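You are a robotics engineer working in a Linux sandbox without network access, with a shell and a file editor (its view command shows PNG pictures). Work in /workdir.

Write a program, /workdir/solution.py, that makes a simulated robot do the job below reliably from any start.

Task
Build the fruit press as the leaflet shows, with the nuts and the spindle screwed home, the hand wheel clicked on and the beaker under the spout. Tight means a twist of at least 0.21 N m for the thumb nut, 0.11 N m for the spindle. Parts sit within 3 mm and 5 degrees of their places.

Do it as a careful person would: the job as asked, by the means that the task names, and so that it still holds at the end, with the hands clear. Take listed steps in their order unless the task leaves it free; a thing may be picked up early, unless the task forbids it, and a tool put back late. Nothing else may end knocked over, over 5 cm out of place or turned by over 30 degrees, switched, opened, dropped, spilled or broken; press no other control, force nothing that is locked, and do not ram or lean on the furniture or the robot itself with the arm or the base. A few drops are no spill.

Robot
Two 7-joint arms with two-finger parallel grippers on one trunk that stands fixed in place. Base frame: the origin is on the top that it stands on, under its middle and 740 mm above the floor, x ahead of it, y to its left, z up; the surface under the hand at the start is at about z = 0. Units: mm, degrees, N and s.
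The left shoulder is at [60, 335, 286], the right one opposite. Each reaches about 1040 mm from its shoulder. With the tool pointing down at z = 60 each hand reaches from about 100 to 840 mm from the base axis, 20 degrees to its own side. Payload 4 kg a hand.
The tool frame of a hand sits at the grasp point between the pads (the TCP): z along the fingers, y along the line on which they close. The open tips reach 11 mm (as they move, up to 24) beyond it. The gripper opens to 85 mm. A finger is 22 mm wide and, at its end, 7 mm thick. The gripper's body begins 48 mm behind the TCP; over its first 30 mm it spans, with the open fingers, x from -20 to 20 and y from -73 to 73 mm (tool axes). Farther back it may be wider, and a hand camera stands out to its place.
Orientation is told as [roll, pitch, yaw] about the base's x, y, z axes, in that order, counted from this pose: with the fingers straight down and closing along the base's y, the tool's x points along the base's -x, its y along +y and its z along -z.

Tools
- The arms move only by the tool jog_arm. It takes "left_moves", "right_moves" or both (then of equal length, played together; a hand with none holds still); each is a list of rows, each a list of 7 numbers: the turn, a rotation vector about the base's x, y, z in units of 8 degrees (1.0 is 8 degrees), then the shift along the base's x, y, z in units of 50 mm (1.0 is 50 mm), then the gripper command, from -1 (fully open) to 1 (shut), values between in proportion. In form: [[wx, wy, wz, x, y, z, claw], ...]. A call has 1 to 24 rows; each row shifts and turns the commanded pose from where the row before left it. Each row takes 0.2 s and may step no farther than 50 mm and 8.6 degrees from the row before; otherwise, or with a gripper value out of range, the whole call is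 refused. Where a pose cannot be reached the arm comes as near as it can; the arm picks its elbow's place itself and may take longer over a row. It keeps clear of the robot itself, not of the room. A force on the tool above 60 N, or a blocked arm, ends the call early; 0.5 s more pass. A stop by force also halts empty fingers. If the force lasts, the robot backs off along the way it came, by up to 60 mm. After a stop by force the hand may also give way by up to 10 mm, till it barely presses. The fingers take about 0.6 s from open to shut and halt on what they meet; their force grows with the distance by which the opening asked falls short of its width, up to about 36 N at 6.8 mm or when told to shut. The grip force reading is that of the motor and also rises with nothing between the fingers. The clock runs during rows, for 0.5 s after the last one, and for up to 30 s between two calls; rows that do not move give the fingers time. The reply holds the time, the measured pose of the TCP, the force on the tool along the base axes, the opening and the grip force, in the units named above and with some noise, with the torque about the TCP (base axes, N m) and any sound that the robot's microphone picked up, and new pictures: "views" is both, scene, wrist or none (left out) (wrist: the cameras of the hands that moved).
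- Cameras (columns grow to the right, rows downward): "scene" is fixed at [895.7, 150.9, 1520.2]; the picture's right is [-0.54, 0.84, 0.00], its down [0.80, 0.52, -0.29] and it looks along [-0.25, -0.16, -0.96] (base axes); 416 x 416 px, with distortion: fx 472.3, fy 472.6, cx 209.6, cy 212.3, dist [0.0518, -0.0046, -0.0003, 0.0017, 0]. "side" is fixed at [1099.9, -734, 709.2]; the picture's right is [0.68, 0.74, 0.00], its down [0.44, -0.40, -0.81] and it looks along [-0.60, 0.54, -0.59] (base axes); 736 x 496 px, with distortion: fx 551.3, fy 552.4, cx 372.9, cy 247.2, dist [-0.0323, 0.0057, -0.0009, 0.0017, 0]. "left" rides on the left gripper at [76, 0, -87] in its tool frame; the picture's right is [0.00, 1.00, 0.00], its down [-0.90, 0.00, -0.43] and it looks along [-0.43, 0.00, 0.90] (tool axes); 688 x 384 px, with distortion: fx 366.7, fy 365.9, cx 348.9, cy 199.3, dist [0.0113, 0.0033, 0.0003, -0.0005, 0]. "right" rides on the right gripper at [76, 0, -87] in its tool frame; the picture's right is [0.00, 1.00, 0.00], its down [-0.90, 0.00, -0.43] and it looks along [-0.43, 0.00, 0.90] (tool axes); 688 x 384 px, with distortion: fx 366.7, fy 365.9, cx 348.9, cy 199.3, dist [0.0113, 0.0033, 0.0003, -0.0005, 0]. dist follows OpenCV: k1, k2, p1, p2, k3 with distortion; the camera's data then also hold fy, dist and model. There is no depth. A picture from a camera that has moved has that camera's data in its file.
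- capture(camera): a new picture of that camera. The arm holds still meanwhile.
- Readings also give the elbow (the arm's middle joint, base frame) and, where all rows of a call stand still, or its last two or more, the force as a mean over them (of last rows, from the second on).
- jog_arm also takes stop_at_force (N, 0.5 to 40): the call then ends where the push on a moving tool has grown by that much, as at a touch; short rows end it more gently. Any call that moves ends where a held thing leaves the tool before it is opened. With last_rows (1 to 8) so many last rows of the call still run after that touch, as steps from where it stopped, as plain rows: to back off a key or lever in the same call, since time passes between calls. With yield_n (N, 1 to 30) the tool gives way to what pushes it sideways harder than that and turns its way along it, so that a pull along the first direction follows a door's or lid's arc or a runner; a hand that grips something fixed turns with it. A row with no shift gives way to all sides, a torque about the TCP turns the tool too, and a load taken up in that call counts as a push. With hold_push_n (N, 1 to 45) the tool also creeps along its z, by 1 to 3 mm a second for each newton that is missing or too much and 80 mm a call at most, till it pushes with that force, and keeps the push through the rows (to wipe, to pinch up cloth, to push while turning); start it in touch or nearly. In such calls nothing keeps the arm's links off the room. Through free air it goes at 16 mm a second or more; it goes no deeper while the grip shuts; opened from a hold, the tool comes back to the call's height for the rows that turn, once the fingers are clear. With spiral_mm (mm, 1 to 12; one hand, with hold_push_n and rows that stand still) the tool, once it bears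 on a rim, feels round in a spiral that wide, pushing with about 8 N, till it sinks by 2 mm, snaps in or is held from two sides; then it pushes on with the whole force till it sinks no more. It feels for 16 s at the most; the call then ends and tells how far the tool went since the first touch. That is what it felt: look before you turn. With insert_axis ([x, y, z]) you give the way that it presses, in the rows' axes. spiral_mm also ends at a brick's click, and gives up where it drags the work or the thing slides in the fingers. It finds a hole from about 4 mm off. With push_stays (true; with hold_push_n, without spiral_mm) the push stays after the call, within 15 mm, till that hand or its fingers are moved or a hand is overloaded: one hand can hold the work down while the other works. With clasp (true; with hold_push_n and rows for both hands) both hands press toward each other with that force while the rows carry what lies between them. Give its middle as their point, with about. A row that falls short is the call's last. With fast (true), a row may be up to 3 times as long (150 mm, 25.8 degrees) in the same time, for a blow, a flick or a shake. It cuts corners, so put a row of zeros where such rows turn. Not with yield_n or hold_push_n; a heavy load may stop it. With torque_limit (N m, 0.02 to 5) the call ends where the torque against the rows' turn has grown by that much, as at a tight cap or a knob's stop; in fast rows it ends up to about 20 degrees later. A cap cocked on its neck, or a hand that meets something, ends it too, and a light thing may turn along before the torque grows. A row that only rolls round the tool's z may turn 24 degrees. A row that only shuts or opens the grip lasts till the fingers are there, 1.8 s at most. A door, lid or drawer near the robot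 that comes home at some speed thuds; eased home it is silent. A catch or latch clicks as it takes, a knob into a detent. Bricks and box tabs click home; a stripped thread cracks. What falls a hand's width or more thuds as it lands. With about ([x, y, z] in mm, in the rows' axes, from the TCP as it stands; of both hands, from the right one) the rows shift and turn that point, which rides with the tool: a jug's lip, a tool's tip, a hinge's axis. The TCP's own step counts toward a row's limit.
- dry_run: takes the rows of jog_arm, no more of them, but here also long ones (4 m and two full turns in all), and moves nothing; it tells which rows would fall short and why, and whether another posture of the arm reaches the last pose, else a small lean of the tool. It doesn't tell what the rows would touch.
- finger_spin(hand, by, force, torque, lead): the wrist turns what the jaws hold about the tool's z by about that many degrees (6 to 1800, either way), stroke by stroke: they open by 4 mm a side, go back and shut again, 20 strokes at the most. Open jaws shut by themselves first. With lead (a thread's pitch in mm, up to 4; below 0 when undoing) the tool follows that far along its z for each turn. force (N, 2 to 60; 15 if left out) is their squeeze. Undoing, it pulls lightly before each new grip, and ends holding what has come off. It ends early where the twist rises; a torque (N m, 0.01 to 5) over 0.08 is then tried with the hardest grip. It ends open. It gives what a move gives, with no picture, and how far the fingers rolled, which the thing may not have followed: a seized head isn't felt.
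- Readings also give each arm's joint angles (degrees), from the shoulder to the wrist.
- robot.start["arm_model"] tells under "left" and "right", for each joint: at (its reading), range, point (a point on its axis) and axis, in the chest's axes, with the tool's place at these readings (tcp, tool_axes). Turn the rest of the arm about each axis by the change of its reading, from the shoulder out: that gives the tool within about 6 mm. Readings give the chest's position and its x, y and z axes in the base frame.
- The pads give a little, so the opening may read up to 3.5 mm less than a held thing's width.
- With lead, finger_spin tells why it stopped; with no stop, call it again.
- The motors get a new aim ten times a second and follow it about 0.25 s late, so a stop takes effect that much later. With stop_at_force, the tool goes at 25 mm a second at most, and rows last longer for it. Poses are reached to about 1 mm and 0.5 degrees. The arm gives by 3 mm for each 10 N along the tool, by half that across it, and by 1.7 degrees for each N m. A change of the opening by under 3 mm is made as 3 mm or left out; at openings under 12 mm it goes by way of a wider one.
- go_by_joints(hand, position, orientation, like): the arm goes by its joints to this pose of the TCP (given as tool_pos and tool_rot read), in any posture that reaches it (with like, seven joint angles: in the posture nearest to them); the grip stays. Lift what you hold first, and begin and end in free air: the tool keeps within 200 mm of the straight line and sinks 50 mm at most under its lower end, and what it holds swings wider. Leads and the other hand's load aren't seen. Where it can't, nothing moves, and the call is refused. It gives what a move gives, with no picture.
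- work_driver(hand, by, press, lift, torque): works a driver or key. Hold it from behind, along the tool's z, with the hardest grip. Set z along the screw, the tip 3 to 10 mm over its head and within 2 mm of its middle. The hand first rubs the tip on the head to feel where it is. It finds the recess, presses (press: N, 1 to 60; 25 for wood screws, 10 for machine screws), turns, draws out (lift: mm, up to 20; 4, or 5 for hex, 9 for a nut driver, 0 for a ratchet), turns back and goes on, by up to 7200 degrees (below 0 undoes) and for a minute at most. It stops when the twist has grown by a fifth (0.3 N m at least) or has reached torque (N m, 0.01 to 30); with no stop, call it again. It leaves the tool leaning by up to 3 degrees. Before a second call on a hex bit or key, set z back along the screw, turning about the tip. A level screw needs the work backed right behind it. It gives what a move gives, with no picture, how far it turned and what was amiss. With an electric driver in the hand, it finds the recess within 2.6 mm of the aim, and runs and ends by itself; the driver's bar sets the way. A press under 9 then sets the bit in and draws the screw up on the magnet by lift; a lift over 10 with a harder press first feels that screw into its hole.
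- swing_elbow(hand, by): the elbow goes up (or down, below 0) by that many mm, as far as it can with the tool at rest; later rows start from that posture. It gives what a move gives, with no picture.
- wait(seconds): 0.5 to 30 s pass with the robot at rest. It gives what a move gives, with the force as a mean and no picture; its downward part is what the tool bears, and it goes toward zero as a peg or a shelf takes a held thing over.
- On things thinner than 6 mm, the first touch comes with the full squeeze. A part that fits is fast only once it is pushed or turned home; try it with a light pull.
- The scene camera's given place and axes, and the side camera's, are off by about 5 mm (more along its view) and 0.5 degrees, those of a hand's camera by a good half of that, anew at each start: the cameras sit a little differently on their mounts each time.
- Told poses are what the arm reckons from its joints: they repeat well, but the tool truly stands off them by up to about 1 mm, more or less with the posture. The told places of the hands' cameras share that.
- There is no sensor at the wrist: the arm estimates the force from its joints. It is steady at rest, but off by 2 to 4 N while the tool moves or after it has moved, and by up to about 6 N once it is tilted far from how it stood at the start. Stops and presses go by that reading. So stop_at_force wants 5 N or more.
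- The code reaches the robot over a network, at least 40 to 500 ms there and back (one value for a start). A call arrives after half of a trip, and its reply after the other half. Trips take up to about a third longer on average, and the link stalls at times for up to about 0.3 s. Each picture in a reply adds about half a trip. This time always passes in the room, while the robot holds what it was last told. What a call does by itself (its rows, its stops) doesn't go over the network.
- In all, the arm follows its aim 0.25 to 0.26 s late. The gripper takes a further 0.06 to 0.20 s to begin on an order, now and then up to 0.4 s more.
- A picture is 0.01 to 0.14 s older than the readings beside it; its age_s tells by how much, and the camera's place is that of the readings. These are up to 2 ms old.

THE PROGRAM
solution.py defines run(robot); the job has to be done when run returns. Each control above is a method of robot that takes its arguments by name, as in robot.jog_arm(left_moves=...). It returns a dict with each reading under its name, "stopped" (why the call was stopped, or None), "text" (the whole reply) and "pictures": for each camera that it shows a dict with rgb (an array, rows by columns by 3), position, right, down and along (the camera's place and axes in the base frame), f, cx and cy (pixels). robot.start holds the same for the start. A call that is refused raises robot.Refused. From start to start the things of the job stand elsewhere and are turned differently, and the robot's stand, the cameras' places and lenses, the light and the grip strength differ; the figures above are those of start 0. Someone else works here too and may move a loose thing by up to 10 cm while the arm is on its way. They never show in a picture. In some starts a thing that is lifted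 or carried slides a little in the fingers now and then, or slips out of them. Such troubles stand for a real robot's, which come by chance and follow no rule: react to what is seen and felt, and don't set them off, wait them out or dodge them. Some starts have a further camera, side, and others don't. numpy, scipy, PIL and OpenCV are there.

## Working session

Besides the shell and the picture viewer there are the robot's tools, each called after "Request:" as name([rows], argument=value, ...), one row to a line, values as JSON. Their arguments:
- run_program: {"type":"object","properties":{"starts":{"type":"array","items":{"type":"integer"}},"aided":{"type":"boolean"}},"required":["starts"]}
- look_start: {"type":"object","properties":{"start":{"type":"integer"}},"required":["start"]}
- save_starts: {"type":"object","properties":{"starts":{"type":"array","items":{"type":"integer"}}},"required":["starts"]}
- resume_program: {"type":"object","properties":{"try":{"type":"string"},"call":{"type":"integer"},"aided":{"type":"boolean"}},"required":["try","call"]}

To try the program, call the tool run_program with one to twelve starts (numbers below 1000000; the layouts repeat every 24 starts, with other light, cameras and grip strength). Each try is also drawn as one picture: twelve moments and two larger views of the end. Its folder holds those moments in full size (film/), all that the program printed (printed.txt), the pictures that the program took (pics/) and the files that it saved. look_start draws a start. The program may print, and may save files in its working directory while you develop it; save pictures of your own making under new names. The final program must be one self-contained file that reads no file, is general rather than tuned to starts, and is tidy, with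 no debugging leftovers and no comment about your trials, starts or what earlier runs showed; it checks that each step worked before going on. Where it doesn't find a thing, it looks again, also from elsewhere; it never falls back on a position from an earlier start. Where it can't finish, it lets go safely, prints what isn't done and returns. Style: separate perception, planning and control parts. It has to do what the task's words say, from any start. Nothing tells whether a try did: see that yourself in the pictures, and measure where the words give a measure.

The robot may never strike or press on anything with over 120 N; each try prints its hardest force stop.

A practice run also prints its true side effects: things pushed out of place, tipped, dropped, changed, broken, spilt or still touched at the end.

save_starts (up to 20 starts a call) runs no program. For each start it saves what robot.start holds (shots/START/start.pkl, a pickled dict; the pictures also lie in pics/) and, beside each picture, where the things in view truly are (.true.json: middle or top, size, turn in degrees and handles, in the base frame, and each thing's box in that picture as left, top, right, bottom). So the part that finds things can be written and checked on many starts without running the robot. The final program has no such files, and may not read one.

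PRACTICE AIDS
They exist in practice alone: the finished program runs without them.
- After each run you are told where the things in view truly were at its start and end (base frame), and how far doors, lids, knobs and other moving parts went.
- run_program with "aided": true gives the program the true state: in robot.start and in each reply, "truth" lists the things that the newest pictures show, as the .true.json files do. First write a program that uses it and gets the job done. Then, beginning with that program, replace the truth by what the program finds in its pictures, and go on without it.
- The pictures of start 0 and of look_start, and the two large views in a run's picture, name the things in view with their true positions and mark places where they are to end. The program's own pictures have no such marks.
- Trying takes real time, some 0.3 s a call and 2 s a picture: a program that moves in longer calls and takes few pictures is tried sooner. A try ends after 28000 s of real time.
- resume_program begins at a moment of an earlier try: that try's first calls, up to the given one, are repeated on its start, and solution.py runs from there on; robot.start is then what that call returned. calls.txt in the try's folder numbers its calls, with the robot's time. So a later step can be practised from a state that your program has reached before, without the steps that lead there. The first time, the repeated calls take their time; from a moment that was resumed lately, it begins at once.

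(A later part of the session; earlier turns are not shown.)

Request:
run_program(starts=[48,49,50,51,52,53,54,55,56,57,65,66], aided=true)

```text
start 48: the program ran to its end; ended at 1418 s after 463 calls; force stops 0; side effects: none; picture: runs/015_start48/film.png
truly, at the start (base frame, mm): fruit press base middle [402.0, -80.0, 123.0], turned 133.0 degrees; stave middle [778.0, -250.0, 57.0], turned -40.0 degrees; stave middle [739.0, -216.0, 57.0], turned -40.0 degrees; stave middle [699.0, -183.0, 57.0], turned -40.0 degrees; stave middle [660.0, -149.0, 57.0], turned -40.0 degrees; stave middle [742.0, -293.0, 57.0], turned -40.0 degrees; stave middle [703.0, -259.0, 57.0], turned -40.0 degrees; stave middle [663.0, -225.0, 57.0], turned -40.0 degrees; stave middle [623.0, -192.0, 57.0], turned -40.0 degrees; black hoop middle [226.0, 31.0, 8.0], turned 137.0 degrees; brass hoop middle [510.0, -269.0, 8.0], turned 140.0 degrees; plunger middle [577.0, -403.0, 51.0], turned 159.0 degrees; cross beam middle [270.0, 264.0, 10.0], turned 137.0 degrees; juice beaker middle [462.0, 70.0, 24.0], turned 139.0 degrees; thumb nut middle [384.0, 133.0, 12.0], turned 119.0 degrees; thumb nut middle [305.0, 128.0, 12.0], turned 123.0 degrees
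truly, at the end (base frame, mm): fruit press base middle [402.0, -80.0, 123.0], turned 133.0 degrees; stave middle [416.0, -137.0, 127.0], turned -137.0 degrees; stave middle [346.0, -63.0, 127.0], turned 43.0 degrees; stave middle [344.0, -135.0, 127.0], turned 133.0 degrees; stave middle [432.0, -102.0, 127.0], turned -92.0 degrees; stave middle [418.0, -65.0, 127.0], turned -46.0 degrees; stave middle [382.0, -50.0, 127.0], turned -1.0 degrees; stave middle [330.0, -99.0, 127.0], turned 88.0 degrees; stave middle [398.0, -305.0, 16.0], turned 171.0 degrees; black hoop middle [381.0, -99.0, 118.0], turned 132.0 degrees; brass hoop middle [382.0, -100.0, 162.0], turned 133.0 degrees; plunger middle [380.0, -100.0, 141.0], turned -171.0 degrees; cross beam middle [381.0, -100.0, 225.0], turned -47.0 degrees; juice beaker middle [462.0, 70.0, 24.0], turned 139.0 degrees; thumb nut middle [398.0, 202.0, 12.0], turned 120.0 degrees; thumb nut middle [305.0, 128.0, 12.0], turned 123.0 degrees
84 Trying again, as the right arm was stopped: a drop was injected.
175 Trying again, as the right arm was stopped: a drop was injected.
264 Trying again, as the right arm was stopped: stopped in row 6 (right hand): the held thing left the tool; the commanded pose is now
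336 Giving up on a step:
394 Trying again, as the right arm was stopped: a drop was injected.
417 Trying again, as the right arm was stopped: a drop was injected.
453 Trying again, as the nut is not where it should be.
s / levers) if free else spins(twists / shape.radius) * rotations,
             ~~~~~~~~~~^~~~~~~~~~~~~~~~~~~~~~~~~~~~~~~~~~~~~~~
  File "scipy/spatial/transform/_rotation.pyx", line 2684, in scipy.spatial.transform._rotation.Rotation.__mul__
ValueError: Expected equal number of rotations in both or a single rotation in either object, got 171 rotations in first and 300 rotations in second object.

built 12 calls 463 real 2949 cpu 487

start 49: the program ran to its end; ended at 2769 s after 607 calls; force stops 0; side effects: none; picture: runs/015_start49/film.png
truly, at the start (base frame, mm): fruit press base middle [552.0, 243.0, 123.0], turned 94.0 degrees; stave middle [741.0, -93.0, 57.0], turned -81.0 degrees; stave middle [733.0, -42.0, 57.0], turned -81.0 degrees; stave middle [724.0, 10.0, 57.0], turned -81.0 degrees; stave middle [716.0, 61.0, 57.0], turned -81.0 degrees; stave middle [686.0, -102.0, 57.0], turned -81.0 degrees; stave middle [678.0, -51.0, 57.0], turned -81.0 degrees; stave middle [669.0, 0.0, 57.0], turned -81.0 degrees; stave middle [661.0, 52.0, 57.0], turned -81.0 degrees; black hoop middle [419.0, 460.0, 8.0], turned 85.0 degrees; brass hoop middle [510.0, 30.0, 8.0], turned 88.0 degrees; plunger middle [508.0, -103.0, 51.0], turned 64.0 degrees; cross beam middle [710.0, 575.0, 10.0], turned 90.0 degrees; juice beaker middle [739.0, 316.0, 24.0], turned 56.0 degrees; thumb nut middle [599.0, 479.0, 12.0], turned 98.0 degrees; thumb nut middle [645.0, 422.0, 12.0], turned 81.0 degrees
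truly, at the end (base frame, mm): fruit press base middle [552.0, 243.0, 123.0], turned 94.0 degrees; stave middle [526.0, 190.0, 127.0], turned -176.0 degrees; stave middle [518.0, 292.0, 127.0], turned 4.0 degrees; stave middle [471.0, 237.0, 127.0], turned 93.0 degrees; stave middle [561.0, 207.0, 127.0], turned -131.0 degrees; stave middle [573.0, 244.0, 127.0], turned -86.0 degrees; stave middle [555.0, 279.0, 127.0], turned -42.0 degrees; stave middle [484.0, 274.0, 127.0], turned 49.0 degrees; stave middle [742.0, 176.0, 8.0], turned -105.0 degrees; black hoop middle [522.0, 241.0, 118.0], turned 94.0 degrees; brass hoop middle [523.0, 241.0, 162.0], turned 94.0 degrees; plunger middle [523.0, 241.0, 141.0], turned 98.0 degrees; cross beam middle [523.0, 241.0, 225.0], turned -86.0 degrees; juice beaker middle [628.0, 248.0, 36.0], turned 149.0 degrees; thumb nut middle [515.0, 343.0, 247.0], turned 57.0 degrees; thumb nut middle [529.0, 139.0, 247.0], turned 14.0 degrees
68 Trying again, as the left arm was stopped: a drop was injected.
86 Trying again, as the left arm does not get to where it is sent.
200 Trying again, as the left arm was stopped: a drop was injected.
228 Trying again, as the stave did not come along with the fingers.
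244 Trying again, as the stave did not come along with the fingers.
277 Trying again, as the stave is not where it should be.
322 Giving up on a step:
331 Trying again, as the black hoop did not come along with the fingers.
367 Trying again, as the left arm was stopped: a drop was injected.
466 Trying again, as the left arm was stopped: a drop was injected.
499 Trying again, as the left arm does not get to where it is sent.
607 The press is built.
built 17 calls 607 real 5737 cpu 507

start 50: the program ran to its end; ended at 1404 s after 592 calls; force stops 0; side effects: none; picture: runs/015_start50/film.png
truly, at the start (base frame, mm): fruit press base middle [521.0, 249.0, 123.0], turned 103.0 degrees; stave middle [731.0, -137.0, 57.0], turned -100.0 degrees; stave middle [740.0, -86.0, 57.0], turned -100.0 degrees; stave middle [749.0, -34.0, 57.0], turned -100.0 degrees; stave middle [758.0, 17.0, 57.0], turned -100.0 degrees; stave middle [676.0, -127.0, 57.0], turned -100.0 degrees; stave middle [685.0, -76.0, 57.0], turned -100.0 degrees; stave middle [693.0, -25.0, 57.0], turned -100.0 degrees; stave middle [702.0, 26.0, 57.0], turned -100.0 degrees; black hoop middle [476.0, 478.0, 8.0], turned 89.0 degrees; brass hoop middle [525.0, 14.0, 8.0], turned 90.0 degrees; plunger middle [538.0, -151.0, 51.0], turned 106.0 degrees; cross beam middle [732.0, 587.0, 10.0], turned 94.0 degrees; juice beaker middle [707.0, 245.0, 24.0], turned 61.0 degrees; thumb nut middle [699.0, 408.0, 12.0], turned 110.0 degrees; thumb nut middle [670.0, 512.0, 12.0], turned 80.0 degrees
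truly, at the end (base frame, mm): fruit press base middle [521.0, 249.0, 123.0], turned 103.0 degrees; stave middle [504.0, 192.0, 127.0], turned -167.0 degrees; stave middle [481.0, 292.0, 127.0], turned 13.0 degrees; stave middle [638.0, 322.0, 7.0], turned 77.0 degrees; stave middle [465.0, 200.0, 127.0], turned 148.0 degrees; stave middle [542.0, 253.0, 127.0], turned -77.0 degrees; stave middle [443.0, 232.0, 127.0], turned 103.0 degrees; stave middle [536.0, 215.0, 127.0], turned -123.0 degrees; stave middle [450.0, 270.0, 127.0], turned 58.0 degrees; black hoop middle [492.0, 243.0, 118.0], turned 103.0 degrees; brass hoop middle [492.0, 242.0, 162.0], turned 103.0 degrees; plunger middle [492.0, 242.0, 141.0], turned 133.0 degrees; cross beam middle [492.0, 243.0, 225.0], turned -77.0 degrees; juice beaker middle [707.0, 245.0, 24.0], turned 61.0 degrees; thumb nut middle [723.0, 399.0, 13.0], turned 3.0 degrees; thumb nut middle [670.0, 512.0, 12.0], turned 80.0 degrees
66 Trying again, as the left arm was stopped: a drop was injected.
147 Trying again, as the left arm does not get to where it is sent.
165 Trying again, as the left arm does not get to where it is sent.
183 Trying again, as the left arm does not get to where it is sent.
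201 Trying again, as the left arm does not get to where it is sent.
219 Trying again, as the left arm does not get to where it is sent.
237 Trying again, as the left arm does not get to where it is sent.
255 Trying again, as the left arm does not get to where it is sent.
264 Giving up on a step:
274 Trying again, as the left arm does not get to where it is sent.
293 Trying again, as the left arm does not get to where it is sent.
s / levers) if free else spins(twists / shape.radius) * rotations,
             ~~~~~~~~~~^~~~~~~~~~~~~~~~~~~~~~~~~~~~~~~~~~~~~~~
  File "scipy/spatial/transform/_rotation.pyx", line 2684, in scipy.spatial.transform._rotation.Rotation.__mul__
ValueError: Expected equal number of rotations in both or a single rotation in either object, got 200 rotations in first and 300 rotations in second object.

built 12 calls 592 real 2668 cpu 390

start 51: the program ran to its end; ended at 2340 s after 538 calls; force stops 0; side effects: none; picture: runs/015_start51/film.png
truly, at the start (base frame, mm): fruit press base middle [586.0, 243.0, 123.0], turned 91.0 degrees; stave middle [726.0, -103.0, 57.0], turned -95.0 degrees; stave middle [730.0, -52.0, 57.0], turned -95.0 degrees; stave middle [735.0, 0.0, 57.0], turned -95.0 degrees; stave middle [739.0, 52.0, 57.0], turned -95.0 degrees; stave middle [670.0, -98.0, 57.0], turned -95.0 degrees; stave middle [674.0, -47.0, 57.0], turned -95.0 degrees; stave middle [679.0, 5.0, 57.0], turned -95.0 degrees; stave middle [683.0, 57.0, 57.0], turned -95.0 degrees; black hoop middle [495.0, 447.0, 8.0], turned 90.0 degrees; brass hoop middle [481.0, 41.0, 8.0], turned 90.0 degrees; plunger middle [429.0, -110.0, 51.0], turned 103.0 degrees; cross beam middle [748.0, 542.0, 10.0], turned 87.0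 degrees; juice beaker middle [737.0, 355.0, 24.0], turned 88.0 degrees; thumb nut middle [674.0, 433.0, 12.0], turned 106.0 degrees; thumb nut middle [629.0, 485.0, 12.0], turned 93.0 degrees
truly, at the end (base frame, mm): fruit press base middle [586.0, 243.0, 123.0], turned 91.0 degrees; stave middle [558.0, 191.0, 127.0], turned -179.0 degrees; stave middle [556.0, 293.0, 127.0], turned 1.0 degrees; stave middle [520.0, 277.0, 127.0], turned 46.0 degrees; stave middle [522.0, 205.0, 127.0], turned 136.0 degrees; stave middle [608.0, 244.0, 127.0], turned -89.0 degrees; stave middle [506.0, 241.0, 127.0], turned 91.0 degrees; stave middle [592.0, 279.0, 127.0], turned -44.0 degrees; stave middle [593.0, 207.0, 127.0], turned -133.0 degrees; black hoop middle [557.0, 242.0, 118.0], turned 92.0 degrees; brass hoop middle [557.0, 241.0, 162.0], turned 91.0 degrees; plunger middle [558.0, 243.0, 141.0], turned 134.0 degrees; cross beam middle [557.0, 241.0, 225.0], turned -88.0 degrees; juice beaker middle [735.0, 357.0, 24.0], turned 92.0 degrees; thumb nut middle [559.0, 140.0, 247.0], turned 38.0 degrees; thumb nut middle [555.0, 344.0, 247.0], turned 54.0 degrees
34 Trying again, as the left arm was stopped: a drop was injected.
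89 Trying again, as the left arm was stopped: a drop was injected.
306 Trying again, as the left arm was stopped: a drop was injected.
358 Trying again, as the left arm was stopped: a drop was injected.
417 Trying again, as the left arm was stopped: a drop was injected.
450 Trying again, as the left arm does not get to where it is sent.
526 Trying again, as the left arm was stopped: a drop was injected.
s / levers) if free else spins(twists / shape.radius) * rotations,
             ~~~~~~~~~~^~~~~~~~~~~~~~~~~~~~~~~~~~~~~~~~~~~~~~~
  File "scipy/spatial/transform/_rotation.pyx", line 2684, in scipy.spatial.transform._rotation.Rotation.__mul__
ValueError: Expected equal number of rotations in both or a single rotation in either object, got 171 rotations in first and 300 rotations in second object.

built 16 calls 538 real 4576 cpu 354

start 52: the program ran to its end; ended at 3956 s after 697 calls; force stops 0; side effects: none; picture: runs/015_start52/film.png
truly, at the start (base frame, mm): fruit press base middle [566.0, 271.0, 123.0], turned 89.0 degrees; stave middle [735.0, -122.0, 57.0], turned -83.0 degrees; stave middle [729.0, -71.0, 57.0], turned -83.0 degrees; stave middle [722.0, -19.0, 57.0], turned -83.0 degrees; stave middle [715.0, 32.0, 57.0], turned -83.0 degrees; stave middle [680.0, -130.0, 57.0], turned -83.0 degrees; stave middle [673.0, -78.0, 57.0], turned -83.0 degrees; stave middle [666.0, -27.0, 57.0], turned -83.0 degrees; stave middle [660.0, 25.0, 57.0], turned -83.0 degrees; black hoop middle [508.0, 490.0, 8.0], turned 91.0 degrees; brass hoop middle [471.0, 9.0, 8.0], turned 90.0 degrees; plunger middle [446.0, -135.0, 51.0], turned 64.0 degrees; cross beam middle [724.0, 581.0, 10.0], turned 92.0 degrees; juice beaker middle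 [741.0, 321.0, 24.0], turned 64.0 degrees; thumb nut middle [736.0, 422.0, 12.0], turned 112.0 degrees; thumb nut middle [647.0, 467.0, 12.0], turned 77.0 degrees
truly, at the end (base frame, mm): fruit press base middle [566.0, 271.0, 123.0], turned 89.0 degrees; stave middle [536.0, 221.0, 127.0], turned 179.0 degrees; stave middle [537.0, 322.0, 127.0], turned -1.0 degrees; stave middle [485.0, 272.0, 127.0], turned 89.0 degrees; stave middle [572.0, 235.0, 127.0], turned -136.0 degrees; stave middle [588.0, 271.0, 127.0], turned -92.0 degrees; stave middle [573.0, 307.0, 127.0], turned -46.0 degrees; stave middle [500.0, 237.0, 127.0], turned 134.0 degrees; stave middle [501.0, 309.0, 127.0], turned 44.0 degrees; black hoop middle [537.0, 272.0, 118.0], turned 89.0 degrees; brass hoop middle [536.0, 271.0, 162.0], turned 89.0 degrees; plunger middle [536.0, 272.0, 141.0], turned 108.0 degrees; cross beam middle [537.0, 271.0, 225.0], turned -91.0 degrees; juice beaker middle [741.0, 321.0, 24.0], turned 64.0 degrees; thumb nut middle [534.0, 170.0, 247.0], turned -39.0 degrees; thumb nut middle [539.0, 374.0, 247.0], turned 153.0 degrees
52 Trying again, as the left arm was stopped: a drop was injected.
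108 Trying again, as the left arm does not get to where it is sent.
128 Trying again, as the stave is not held as it should be.
138 Trying again, as the left arm does not get to where it is sent.
154 Trying again, as the stave is not held as it should be.
176 Trying again, as the stave is not held as it should be.
198 Trying again, as the stave is not held as it should be.
269 Trying again, as the left arm was stopped: a drop was injected.
355 Trying again, as the left arm was stopped: a drop was injected.
412 Trying again, as the left arm was stopped: a drop was injected.
454 Trying again, as a jam was injected.
694 Giving up on a step:
697 Not fitted: spindle, wheel, beaker.
built 14 calls 697 real 8016 cpu 475

start 53: the program ran to its end; ended at 1705 s after 520 calls; force stops 0; side effects: none; picture: runs/015_start53/film.png
truly, at the start (base frame, mm): fruit press base middle [507.0, 258.0, 123.0], turned 90.0 degrees; stave middle [723.0, -30.0, 57.0], turned -97.0 degrees; stave middle [730.0, 22.0, 57.0], turned -97.0 degrees; stave middle [737.0, 73.0, 57.0], turned -97.0 degrees; stave middle [743.0, 125.0, 57.0], turned -97.0 degrees; stave middle [668.0, -22.0, 57.0], turned -97.0 degrees; stave middle [674.0, 29.0, 57.0], turned -97.0 degrees; stave middle [681.0, 81.0, 57.0], turned -97.0 degrees; stave middle [688.0, 132.0, 57.0], turned -97.0 degrees; black hoop middle [503.0, 471.0, 8.0], turned 85.0 degrees; brass hoop middle [503.0, 37.0, 8.0], turned 80.0 degrees; plunger middle [502.0, -119.0, 51.0], turned 61.0 degrees; cross beam middle [726.0, 595.0, 10.0], turned 81.0 degrees; juice beaker middle [747.0, 279.0, 24.0], turned 96.0 degrees; thumb nut middle [653.0, 331.0, 12.0], turned 72.0 degrees; thumb nut middle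 [657.0, 429.0, 12.0], turned 128.0 degrees
truly, at the end (base frame, mm): fruit press base middle [507.0, 258.0, 123.0], turned 90.0 degrees; stave middle [442.0, 294.0, 127.0], turned 45.0 degrees; stave middle [478.0, 207.0, 127.0], turned 179.0 degrees; stave middle [477.0, 309.0, 127.0], turned 0.0 degrees; stave middle [528.0, 258.0, 127.0], turned -89.0 degrees; stave middle [427.0, 258.0, 127.0], turned 90.0 degrees; stave middle [442.0, 222.0, 127.0], turned 135.0 degrees; stave middle [513.0, 294.0, 127.0], turned -45.0 degrees; stave middle [513.0, 222.0, 127.0], turned -135.0 degrees; black hoop middle [477.0, 257.0, 118.0], turned 90.0 degrees; brass hoop middle [478.0, 258.0, 162.0], turned 90.0 degrees; plunger middle [477.0, 258.0, 141.0], turned 79.0 degrees; cross beam middle [478.0, 259.0, 225.0], turned -90.0 degrees; juice beaker middle [747.0, 279.0, 24.0], turned 96.0 degrees; thumb nut middle [654.0, 330.0, 12.0], turned 76.0 degrees; thumb nut middle [477.0, 156.0, 247.0], turned 62.0 degrees
35 Trying again, as the left arm was stopped: a drop was injected.
75 Trying again, as the stave is not where it should be.
117 Trying again, as the stave is not where it should be.
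218 Trying again, as the stave is not where it should be.
236 Trying again, as the left arm was stopped: stopped in row 6 (left hand): the held thing left the tool; the commanded pose is now t
279 Trying again, as the left arm was stopped: a drop was injected.
341 Trying again, as the stave is not where it should be.
391 Trying again, as the left arm was stopped: stopped in row 5 (left hand): the held thing left the tool; the commanded pose is now t
430 Trying again, as the left arm was stopped: a drop was injected.
508 Trying again, as the left arm was stopped: a drop was injected.
ts / levers) if free else spins(twists / shape.radius) * rotations,
             ~~~~~~~~~~^~~~~~~~~~~~~~~~~~~~~~~~~~~~~~~~~~~~~~~
  File "scipy/spatial/transform/_rotation.pyx", line 2684, in scipy.spatial.transform._rotation.Rotation.__mul__
ValueError: Expected equal number of rotations in both or a single rotation in either object, got 78 rotations in first and 300 rotations in second object.

built 13 calls 520 real 3329 cpu 502

start 54: the program ran to its end; ended at 2573 s after 563 calls; force stops 0; side effects: none; picture: runs/015_start54/film.png
truly, at the start (base frame, mm): fruit press base middle [561.0, 263.0, 123.0], turned 88.0 degrees; stave middle [703.0, -108.0, 57.0], turned -95.0 degrees; stave middle [708.0, -56.0, 57.0], turned -95.0 degrees; stave middle [713.0, -4.0, 57.0], turned -95.0 degrees; stave middle [718.0, 48.0, 57.0], turned -95.0 degrees; stave middle [647.0, -102.0, 57.0], turned -95.0 degrees; stave middle [652.0, -51.0, 57.0], turned -95.0 degrees; stave middle [657.0, 1.0, 57.0], turned -95.0 degrees; stave middle [662.0, 53.0, 57.0], turned -95.0 degrees; black hoop middle [471.0, 509.0, 8.0], turned 84.0 degrees; brass hoop middle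 [440.0, 37.0, 8.0], turned 102.0 degrees; plunger middle [561.0, -113.0, 51.0], turned 73.0 degrees; cross beam middle [717.0, 603.0, 10.0], turned 85.0 degrees; juice beaker middle [746.0, 222.0, 24.0], turned 71.0 degrees; thumb nut middle [721.0, 449.0, 12.0], turned 66.0 degrees; thumb nut middle [592.0, 497.0, 12.0], turned 99.0 degrees
truly, at the end (base frame, mm): fruit press base middle [561.0, 263.0, 123.0], turned 88.0 degrees; stave middle [530.0, 213.0, 127.0], turned 179.0 degrees; stave middle [494.0, 229.0, 127.0], turned 133.0 degrees; stave middle [533.0, 315.0, 127.0], turned -2.0 degrees; stave middle [496.0, 301.0, 127.0], turned 43.0 degrees; stave middle [582.0, 262.0, 127.0], turned -92.0 degrees; stave middle [481.0, 265.0, 127.0], turned 89.0 degrees; stave middle [568.0, 299.0, 127.0], turned -47.0 degrees; stave middle [566.0, 227.0, 127.0], turned -136.0 degrees; black hoop middle [530.0, 263.0, 118.0], turned 89.0 degrees; brass hoop middle [531.0, 264.0, 162.0], turned 89.0 degrees; plunger middle [530.0, 264.0, 141.0], turned 117.0 degrees; cross beam middle [530.0, 264.0, 225.0], turned -92.0 degrees; juice beaker middle [746.0, 222.0, 24.0], turned 71.0 degrees; thumb nut middle [528.0, 162.0, 247.0], turned 86.0 degrees; thumb nut middle [534.0, 366.0, 247.0], turned -146.0 degrees
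52 Trying again, as the left arm was stopped: a drop was injected.
133 Trying again, as the left arm does not get to where it is sent.
137 Trying again, as the left arm does not get to where it is sent.
140 Trying again, as the left arm does not get to where it is sent.
179 Trying again, as the left arm was stopped: a drop was injected.
322 Trying again, as the left arm was stopped: a drop was injected.
365 Trying again, as a jam was injected.
413 Trying again, as the left arm was stopped: a drop was injected.
444 Trying again, as the left arm does not get to where it is sent.
481 Trying again, as the left arm was stopped: a drop was injected.
551 Trying again, as the left arm was stopped: a drop was injected.
s / levers) if free else spins(twists / shape.radius) * rotations,
             ~~~~~~~~~~^~~~~~~~~~~~~~~~~~~~~~~~~~~~~~~~~~~~~~~
  File "scipy/spatial/transform/_rotation.pyx", line 2684, in scipy.spatial.transform._rotation.Rotation.__mul__
ValueError: Expected equal number of rotations in both or a single rotation in either object, got 292 rotations in first and 300 rotations in second object.

built 15 calls 563 real 5107 cpu 429

start 55: the program ran to its end; ended at 2687 s after 701 calls; force stops 0; side effects: none; picture: runs/015_start55/film.png
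truly, at the start (base frame, mm): fruit press base middle [507.0, 251.0, 123.0], turned 83.0 degrees; stave middle [745.0, -75.0, 57.0], turned -86.0 degrees; stave middle [741.0, -24.0, 57.0], turned -86.0 degrees; stave middle [737.0, 28.0, 57.0], turned -86.0 degrees; stave middle [733.0, 80.0, 57.0], turned -86.0 degrees; stave middle [689.0, -80.0, 57.0], turned -86.0 degrees; stave middle [685.0, -28.0, 57.0], turned -86.0 degrees; stave middle [681.0, 24.0, 57.0], turned -86.0 degrees; stave middle [677.0, 76.0, 57.0], turned -86.0 degrees; black hoop middle [442.0, 468.0, 8.0], turned 88.0 degrees; brass hoop middle [473.0, 27.0, 8.0], turned 90.0 degrees; plunger middle [493.0, -140.0, 51.0], turned 86.0 degrees; cross beam middle [732.0, 547.0, 10.0], turned 98.0 degrees; juice beaker middle [734.0, 342.0, 24.0], turned 102.0 degrees; thumb nut middle [664.0, 322.0, 12.0], turned 97.0 degrees; thumb nut middle [667.0, 507.0, 12.0], turned 93.0 degrees
truly, at the end (base frame, mm): fruit press base middle [507.0, 251.0, 123.0], turned 82.0 degrees; stave middle [518.0, 286.0, 127.0], turned -53.0 degrees; stave middle [484.0, 305.0, 127.0], turned -7.0 degrees; stave middle [427.0, 262.0, 127.0], turned 82.0 degrees; stave middle [508.0, 215.0, 127.0], turned -142.0 degrees; stave middle [528.0, 249.0, 127.0], turned -97.0 degrees; stave middle [437.0, 224.0, 127.0], turned 127.0 degrees; stave middle [446.0, 295.0, 127.0], turned 38.0 degrees; stave middle [669.0, 55.0, 57.0], turned -84.0 degrees; black hoop middle [477.0, 255.0, 118.0], turned 83.0 degrees; brass hoop middle [478.0, 255.0, 162.0], turned 83.0 degrees; plunger middle [476.0, 255.0, 141.0], turned 139.0 degrees; cross beam middle [477.0, 254.0, 225.0], turned -98.0 degrees; juice beaker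 middle [734.0, 342.0, 24.0], turned 102.0 degrees; thumb nut middle [464.0, 154.0, 247.0], turned -167.0 degrees; thumb nut middle [640.0, 517.0, 15.0], turned -165.0 degrees
66 Trying again, as the left arm does not get to where it is sent.
102 Trying again, as the left arm does not get to where it is sent.
139 Trying again, as the left arm was stopped: a drop was injected.
160 Trying again, as the left arm does not get to where it is sent.
179 Trying again, as the left arm does not get to where it is sent.
198 Trying again, as the left arm does not get to where it is sent.
217 Trying again, as the left arm does not get to where it is sent.
236 Trying again, as the left arm does not get to where it is sent.
255 Trying again, as the left arm does not get to where it is sent.
255 Giving up on a step:
309 Trying again, as the left arm was stopped: a drop was injected.
447 Giving up on a step:
s / levers) if free else spins(twists / shape.radius) * rotations,
             ~~~~~~~~~~^~~~~~~~~~~~~~~~~~~~~~~~~~~~~~~~~~~~~~~
  File "scipy/spatial/transform/_rotation.pyx", line 2684, in scipy.spatial.transform._rotation.Rotation.__mul__
ValueError: Expected equal number of rotations in both or a single rotation in either object, got 169 rotations in first and 300 rotations in second object.

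built 13 calls 701 real 6161 cpu 1423

start 56: the program ran to its end; ended at 2973 s after 1073 calls; force stops 0; side effects: none; picture: runs/015_start56/film.png
truly, at the start (base frame, mm): fruit press base middle [563.0, 274.0, 123.0], turned 91.0 degrees; stave middle [757.0, -95.0, 57.0], turned -79.0 degrees; stave middle [748.0, -44.0, 57.0], turned -79.0 degrees; stave middle [738.0, 7.0, 57.0], turned -79.0 degrees; stave middle [728.0, 59.0, 57.0], turned -79.0 degrees; stave middle [702.0, -105.0, 57.0], turned -79.0 degrees; stave middle [693.0, -54.0, 57.0], turned -79.0 degrees; stave middle [683.0, -3.0, 57.0], turned -79.0 degrees; stave middle [673.0, 48.0, 57.0], turned -79.0 degrees; black hoop middle [493.0, 492.0, 8.0], turned 94.0 degrees; brass hoop middle [497.0, 24.0, 8.0], turned 97.0 degrees; plunger middle [515.0, -138.0, 51.0], turned 112.0 degrees; cross beam middle [737.0, 528.0, 10.0], turned 98.0 degrees; juice beaker middle [732.0, 290.0, 24.0], turned 95.0 degrees; thumb nut middle [612.0, 438.0, 12.0], turned 92.0 degrees; thumb nut middle [638.0, 494.0, 12.0], turned 76.0 degrees
truly, at the end (base frame, mm): fruit press base middle [563.0, 274.0, 123.0], turned 91.0 degrees; stave middle [554.0, 410.0, 8.0], turned -88.0 degrees; stave middle [535.0, 222.0, 127.0], turned -179.0 degrees; stave middle [533.0, 324.0, 127.0], turned 0.0 degrees; stave middle [483.0, 272.0, 127.0], turned 92.0 degrees; stave middle [683.0, 113.0, 7.0], turned -80.0 degrees; stave middle [585.0, 274.0, 127.0], turned -89.0 degrees; stave middle [569.0, 311.0, 127.0], turned -44.0 degrees; stave middle [570.0, 238.0, 127.0], turned -134.0 degrees; black hoop middle [425.0, 482.0, 8.0], turned 102.0 degrees; brass hoop middle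 [497.0, 24.0, 8.0], turned 97.0 degrees; plunger middle [515.0, -138.0, 51.0], turned 112.0 degrees; cross beam middle [737.0, 528.0, 10.0], turned 98.0 degrees; juice beaker middle [732.0, 290.0, 24.0], turned 95.0 degrees; thumb nut middle [678.0, 381.0, 12.0], turned 34.0 degrees; thumb nut middle [638.0, 494.0, 12.0], turned 76.0 degrees
33 Trying again, as the left arm was stopped: a drop was injected.
79 Trying again, as the left arm was stopped: stopped in row 20 (left hand): the held thing left the tool; the commanded pose is now 
220 Trying again, as the left arm was stopped: a drop was injected.
392 Giving up on a step:
505 Trying again, as the left arm was stopped: stopped in row 5 (left hand): the held thing left the tool; the commanded pose is now t
730 Giving up on a step:
942 Giving up on a step:
951 Trying again, as the left arm was stopped: stopped in row 5 (left hand): the held thing left the tool; the commanded pose is now t
980 Trying again, as no arm can take the stave to its place.
988 Trying again, as no arm can take the stave to its place.
1021 Trying again, as no arm can take the stave to its place.
1072 Giving up on a step:
1073 Not fitted: stave, black hoop, brass hoop, plunger, beam, nut, nut, spindle, wheel, beaker.
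built 7 calls 1073 real 5451 cpu 1120

start 57: the program ran to its end; ended at 1338 s after 428 calls; force stops 0; side effects: none; picture: runs/015_start57/film.png
truly, at the start (base frame, mm): fruit press base middle [560.0, 255.0, 123.0], turned 100.0 degrees; stave middle [739.0, -123.0, 57.0], turned -90.0 degrees; stave middle [739.0, -71.0, 57.0], turned -90.0 degrees; stave middle [739.0, -19.0, 57.0], turned -90.0 degrees; stave middle [740.0, 33.0, 57.0], turned -90.0 degrees; stave middle [683.0, -122.0, 57.0], turned -90.0 degrees; stave middle [683.0, -70.0, 57.0], turned -90.0 degrees; stave middle [683.0, -18.0, 57.0], turned -90.0 degrees; stave middle [684.0, 34.0, 57.0], turned -90.0 degrees; black hoop middle [483.0, 489.0, 8.0], turned 96.0 degrees; brass hoop middle [508.0, 11.0, 8.0], turned 94.0 degrees; plunger middle [595.0, -134.0, 51.0], turned 107.0 degrees; cross beam middle [723.0, 576.0, 10.0], turned 91.0 degrees; juice beaker middle [734.0, 354.0, 24.0], turned 100.0 degrees; thumb nut middle [659.0, 439.0, 12.0], turned 98.0 degrees; thumb nut middle [666.0, 512.0, 12.0], turned 64.0 degrees
truly, at the end (base frame, mm): fruit press base middle [560.0, 255.0, 123.0], turned 100.0 degrees; stave middle [540.0, 200.0, 127.0], turned -170.0 degrees; stave middle [523.0, 300.0, 127.0], turned 10.0 degrees; stave middle [502.0, 208.0, 127.0], turned 145.0 degrees; stave middle [481.0, 242.0, 127.0], turned 100.0 degrees; stave middle [582.0, 258.0, 127.0], turned -80.0 degrees; stave middle [560.0, 292.0, 127.0], turned -35.0 degrees; stave middle [573.0, 220.0, 127.0], turned -125.0 degrees; stave middle [490.0, 279.0, 127.0], turned 54.0 degrees; black hoop middle [531.0, 250.0, 118.0], turned 100.0 degrees; brass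 hoop middle [532.0, 250.0, 162.0], turned 100.0 degrees; plunger middle [530.0, 250.0, 141.0], turned 146.0 degrees; cross beam middle [531.0, 250.0, 225.0], turned -80.0 degrees; juice beaker middle [734.0, 354.0, 24.0], turned 100.0 degrees; thumb nut middle [659.0, 437.0, 12.0], turned 99.0 degrees; thumb nut middle [605.0, 510.0, 12.0], turned -13.0 degrees
41 Trying again, as the stave is not where it should be.
95 Trying again, as the left arm was stopped: a drop was injected.
191 Trying again, as the stave did not come along with the fingers.
207 Trying again, as the stave did not come along with the fingers.
256 Trying again, as the left arm was stopped: a drop was injected.
309 Trying again, as the left arm was stopped: a drop was injected.
367 Trying again, as the left arm was stopped: a drop was injected.
407 Trying again, as the left arm was stopped: a drop was injected.
s / levers) if free else spins(twists / shape.radius) * rotations,
             ~~~~~~~~~~^~~~~~~~~~~~~~~~~~~~~~~~~~~~~~~~~~~~~~~
  File "scipy/spatial/transform/_rotation.pyx", line 2684, in scipy.spatial.transform._rotation.Rotation.__mul__
ValueError: Expected equal number of rotations in both or a single rotation in either object, got 229 rotations in first and 300 rotations in second object.

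built 12 calls 428 real 2558 cpu 387

start 65: the program ran to its end; ended at 3356 s after 942 calls; force stops 0; side effects: none; picture: runs/015_start65/film.png
truly, at the start (base frame, mm): fruit press base middle [555.0, 248.0, 123.0], turned 84.0 degrees; stave middle [743.0, -137.0, 57.0], turned -74.0 degrees; stave middle [729.0, -87.0, 57.0], turned -74.0 degrees; stave middle [714.0, -37.0, 57.0], turned -74.0 degrees; stave middle [700.0, 12.0, 57.0], turned -74.0 degrees; stave middle [689.0, -153.0, 57.0], turned -74.0 degrees; stave middle [675.0, -103.0, 57.0], turned -74.0 degrees; stave middle [661.0, -53.0, 57.0], turned -74.0 degrees; stave middle [646.0, -3.0, 57.0], turned -74.0 degrees; black hoop middle [437.0, 500.0, 8.0], turned 96.0 degrees; brass hoop middle [514.0, 35.0, 8.0], turned 96.0 degrees; plunger middle [551.0, -100.0, 51.0], turned 75.0 degrees; cross beam middle [726.0, 555.0, 10.0], turned 81.0 degrees; juice beaker middle [741.0, 236.0, 24.0], turned 116.0 degrees; thumb nut middle [610.0, 466.0, 12.0], turned 70.0 degrees; thumb nut middle [560.0, 521.0, 12.0], turned 69.0 degrees
truly, at the end (base frame, mm): fruit press base middle [555.0, 248.0, 123.0], turned 84.0 degrees; stave middle [496.0, 289.0, 127.0], turned 39.0 degrees; stave middle [531.0, 300.0, 127.0], turned -6.0 degrees; stave middle [497.0, 114.0, 7.0], turned 87.0 degrees; stave middle [479.0, 256.0, 128.0], turned 84.0 degrees; stave middle [521.0, 203.0, 128.0], turned 174.0 degrees; stave middle [574.0, 247.0, 128.0], turned -96.0 degrees; stave middle [562.0, 281.0, 128.0], turned -51.0 degrees; stave middle [556.0, 215.0, 128.0], turned -141.0 degrees; black hoop middle [525.0, 254.0, 114.0], turned 81.0 degrees; brass hoop middle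 [538.0, 38.0, 8.0], turned 105.0 degrees; plunger middle [456.0, 479.0, 51.0], turned 139.0 degrees; cross beam middle [527.0, 251.0, 225.0], turned -96.0 degrees; juice beaker middle [741.0, 236.0, 24.0], turned 116.0 degrees; thumb nut middle [516.0, 149.0, 247.0], turned -169.0 degrees; thumb nut middle [555.0, 508.0, 12.0], turned 77.0 degrees
84 Trying again, as the left arm was stopped: a drop was injected.
187 Trying again, as the left arm does not get to where it is sent.
231 Trying again, as no arm can take the stave to its place.
239 Trying again, as no arm can take the stave to its place.
248 Trying again, as no arm can take the stave to its place.
257 Trying again, as no arm can take the stave to its place.
266 Trying again, as no arm can take the stave to its place.
275 Trying again, as no arm can take the stave to its place.
284 Trying again, as no arm can take the stave to its place.
284 Giving up on a step:
295 Trying again, as the left arm was stopped: a drop was injected.
448 Giving up on a step:
819 Giving up on a step:
s / levers) if free else spins(twists / shape.radius) * rotations,
             ~~~~~~~~~~^~~~~~~~~~~~~~~~~~~~~~~~~~~~~~~~~~~~~~~
  File "scipy/spatial/transform/_rotation.pyx", line 2684, in scipy.spatial.transform._rotation.Rotation.__mul__
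ValueError: Expected equal number of rotations in both or a single rotation in either object, got 158 rotations in first and 300 rotations in second object.

built 13 calls 942 real 7384 cpu 906

start 66: the program ran to its end; ended at 3028 s after 597 calls; force stops 0; side effects: none; picture: runs/015_start66/film.png
truly, at the start (base frame, mm): fruit press base middle [521.0, 264.0, 123.0], turned 91.0 degrees; stave middle [738.0, -12.0, 57.0], turned -98.0 degrees; stave middle [745.0, 40.0, 57.0], turned -98.0 degrees; stave middle [752.0, 91.0, 57.0], turned -98.0 degrees; stave middle [760.0, 143.0, 57.0], turned -98.0 degrees; stave middle [682.0, -4.0, 57.0], turned -98.0 degrees; stave middle [690.0, 48.0, 57.0], turned -98.0 degrees; stave middle [697.0, 99.0, 57.0], turned -98.0 degrees; stave middle [704.0, 151.0, 57.0], turned -98.0 degrees; black hoop middle [492.0, 501.0, 8.0], turned 78.0 degrees; brass hoop middle [523.0, 39.0, 8.0], turned 89.0 degrees; plunger middle [656.0, -114.0, 51.0], turned 75.0 degrees; cross beam middle [743.0, 541.0, 10.0], turned 85.0 degrees; juice beaker middle [731.0, 243.0, 24.0], turned 117.0 degrees; thumb nut middle [678.0, 409.0, 12.0], turned 82.0 degrees; thumb nut middle [627.0, 510.0, 12.0], turned 104.0 degrees
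truly, at the end (base frame, mm): fruit press base middle [522.0, 266.0, 123.0], turned 92.0 degrees; stave middle [494.0, 214.0, 127.0], turned -178.0 degrees; stave middle [491.0, 316.0, 127.0], turned 2.0 degrees; stave middle [543.0, 267.0, 127.0], turned -88.0 degrees; stave middle [458.0, 228.0, 127.0], turned 137.0 degrees; stave middle [441.0, 263.0, 127.0], turned 92.0 degrees; stave middle [527.0, 302.0, 127.0], turned -43.0 degrees; stave middle [529.0, 231.0, 127.0], turned -133.0 degrees; stave middle [455.0, 300.0, 127.0], turned 47.0 degrees; black hoop middle [493.0, 265.0, 118.0], turned 92.0 degrees; brass hoop middle [493.0, 265.0, 162.0], turned 92.0 degrees; plunger middle [493.0, 266.0, 141.0], turned 57.0 degrees; cross beam middle [492.0, 264.0, 225.0], turned -88.0 degrees; juice beaker middle [727.0, 312.0, 24.0], turned 121.0 degrees; thumb nut middle [496.0, 163.0, 247.0], turned 154.0 degrees; thumb nut middle [488.0, 367.0, 247.0], turned 155.0 degrees
48 Trying again, as the left arm was stopped: a drop was injected.
185 Trying again, as the left arm was stopped: a drop was injected.
283 Trying again, as the left arm was stopped: a drop was injected.
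303 Trying again, as the left arm was stopped: a drop was injected.
342 Trying again, as the left arm was stopped: a drop was injected.
402 Trying again, as the left arm does not get to where it is sent.
449 Trying again, as the left arm does not get to where it is sent.
463 Trying again, as the left arm does not get to where it is sent.
506 Trying again, as the left arm was stopped: a drop was injected.
533 Trying again, as a jam was injected.
589 Trying again, as the beaker is not where it should be.
s / levers) if free else spins(twists / shape.radius) * rotations,
             ~~~~~~~~~~^~~~~~~~~~~~~~~~~~~~~~~~~~~~~~~~~~~~~~~
  File "scipy/spatial/transform/_rotation.pyx", line 2684, in scipy.spatial.transform._rotation.Rotation.__mul__
ValueError: Expected equal number of rotations in both or a single rotation in either object, got 161 rotations in first and 300 rotations in second object.

built 16 calls 597 real 6179 cpu 424
```

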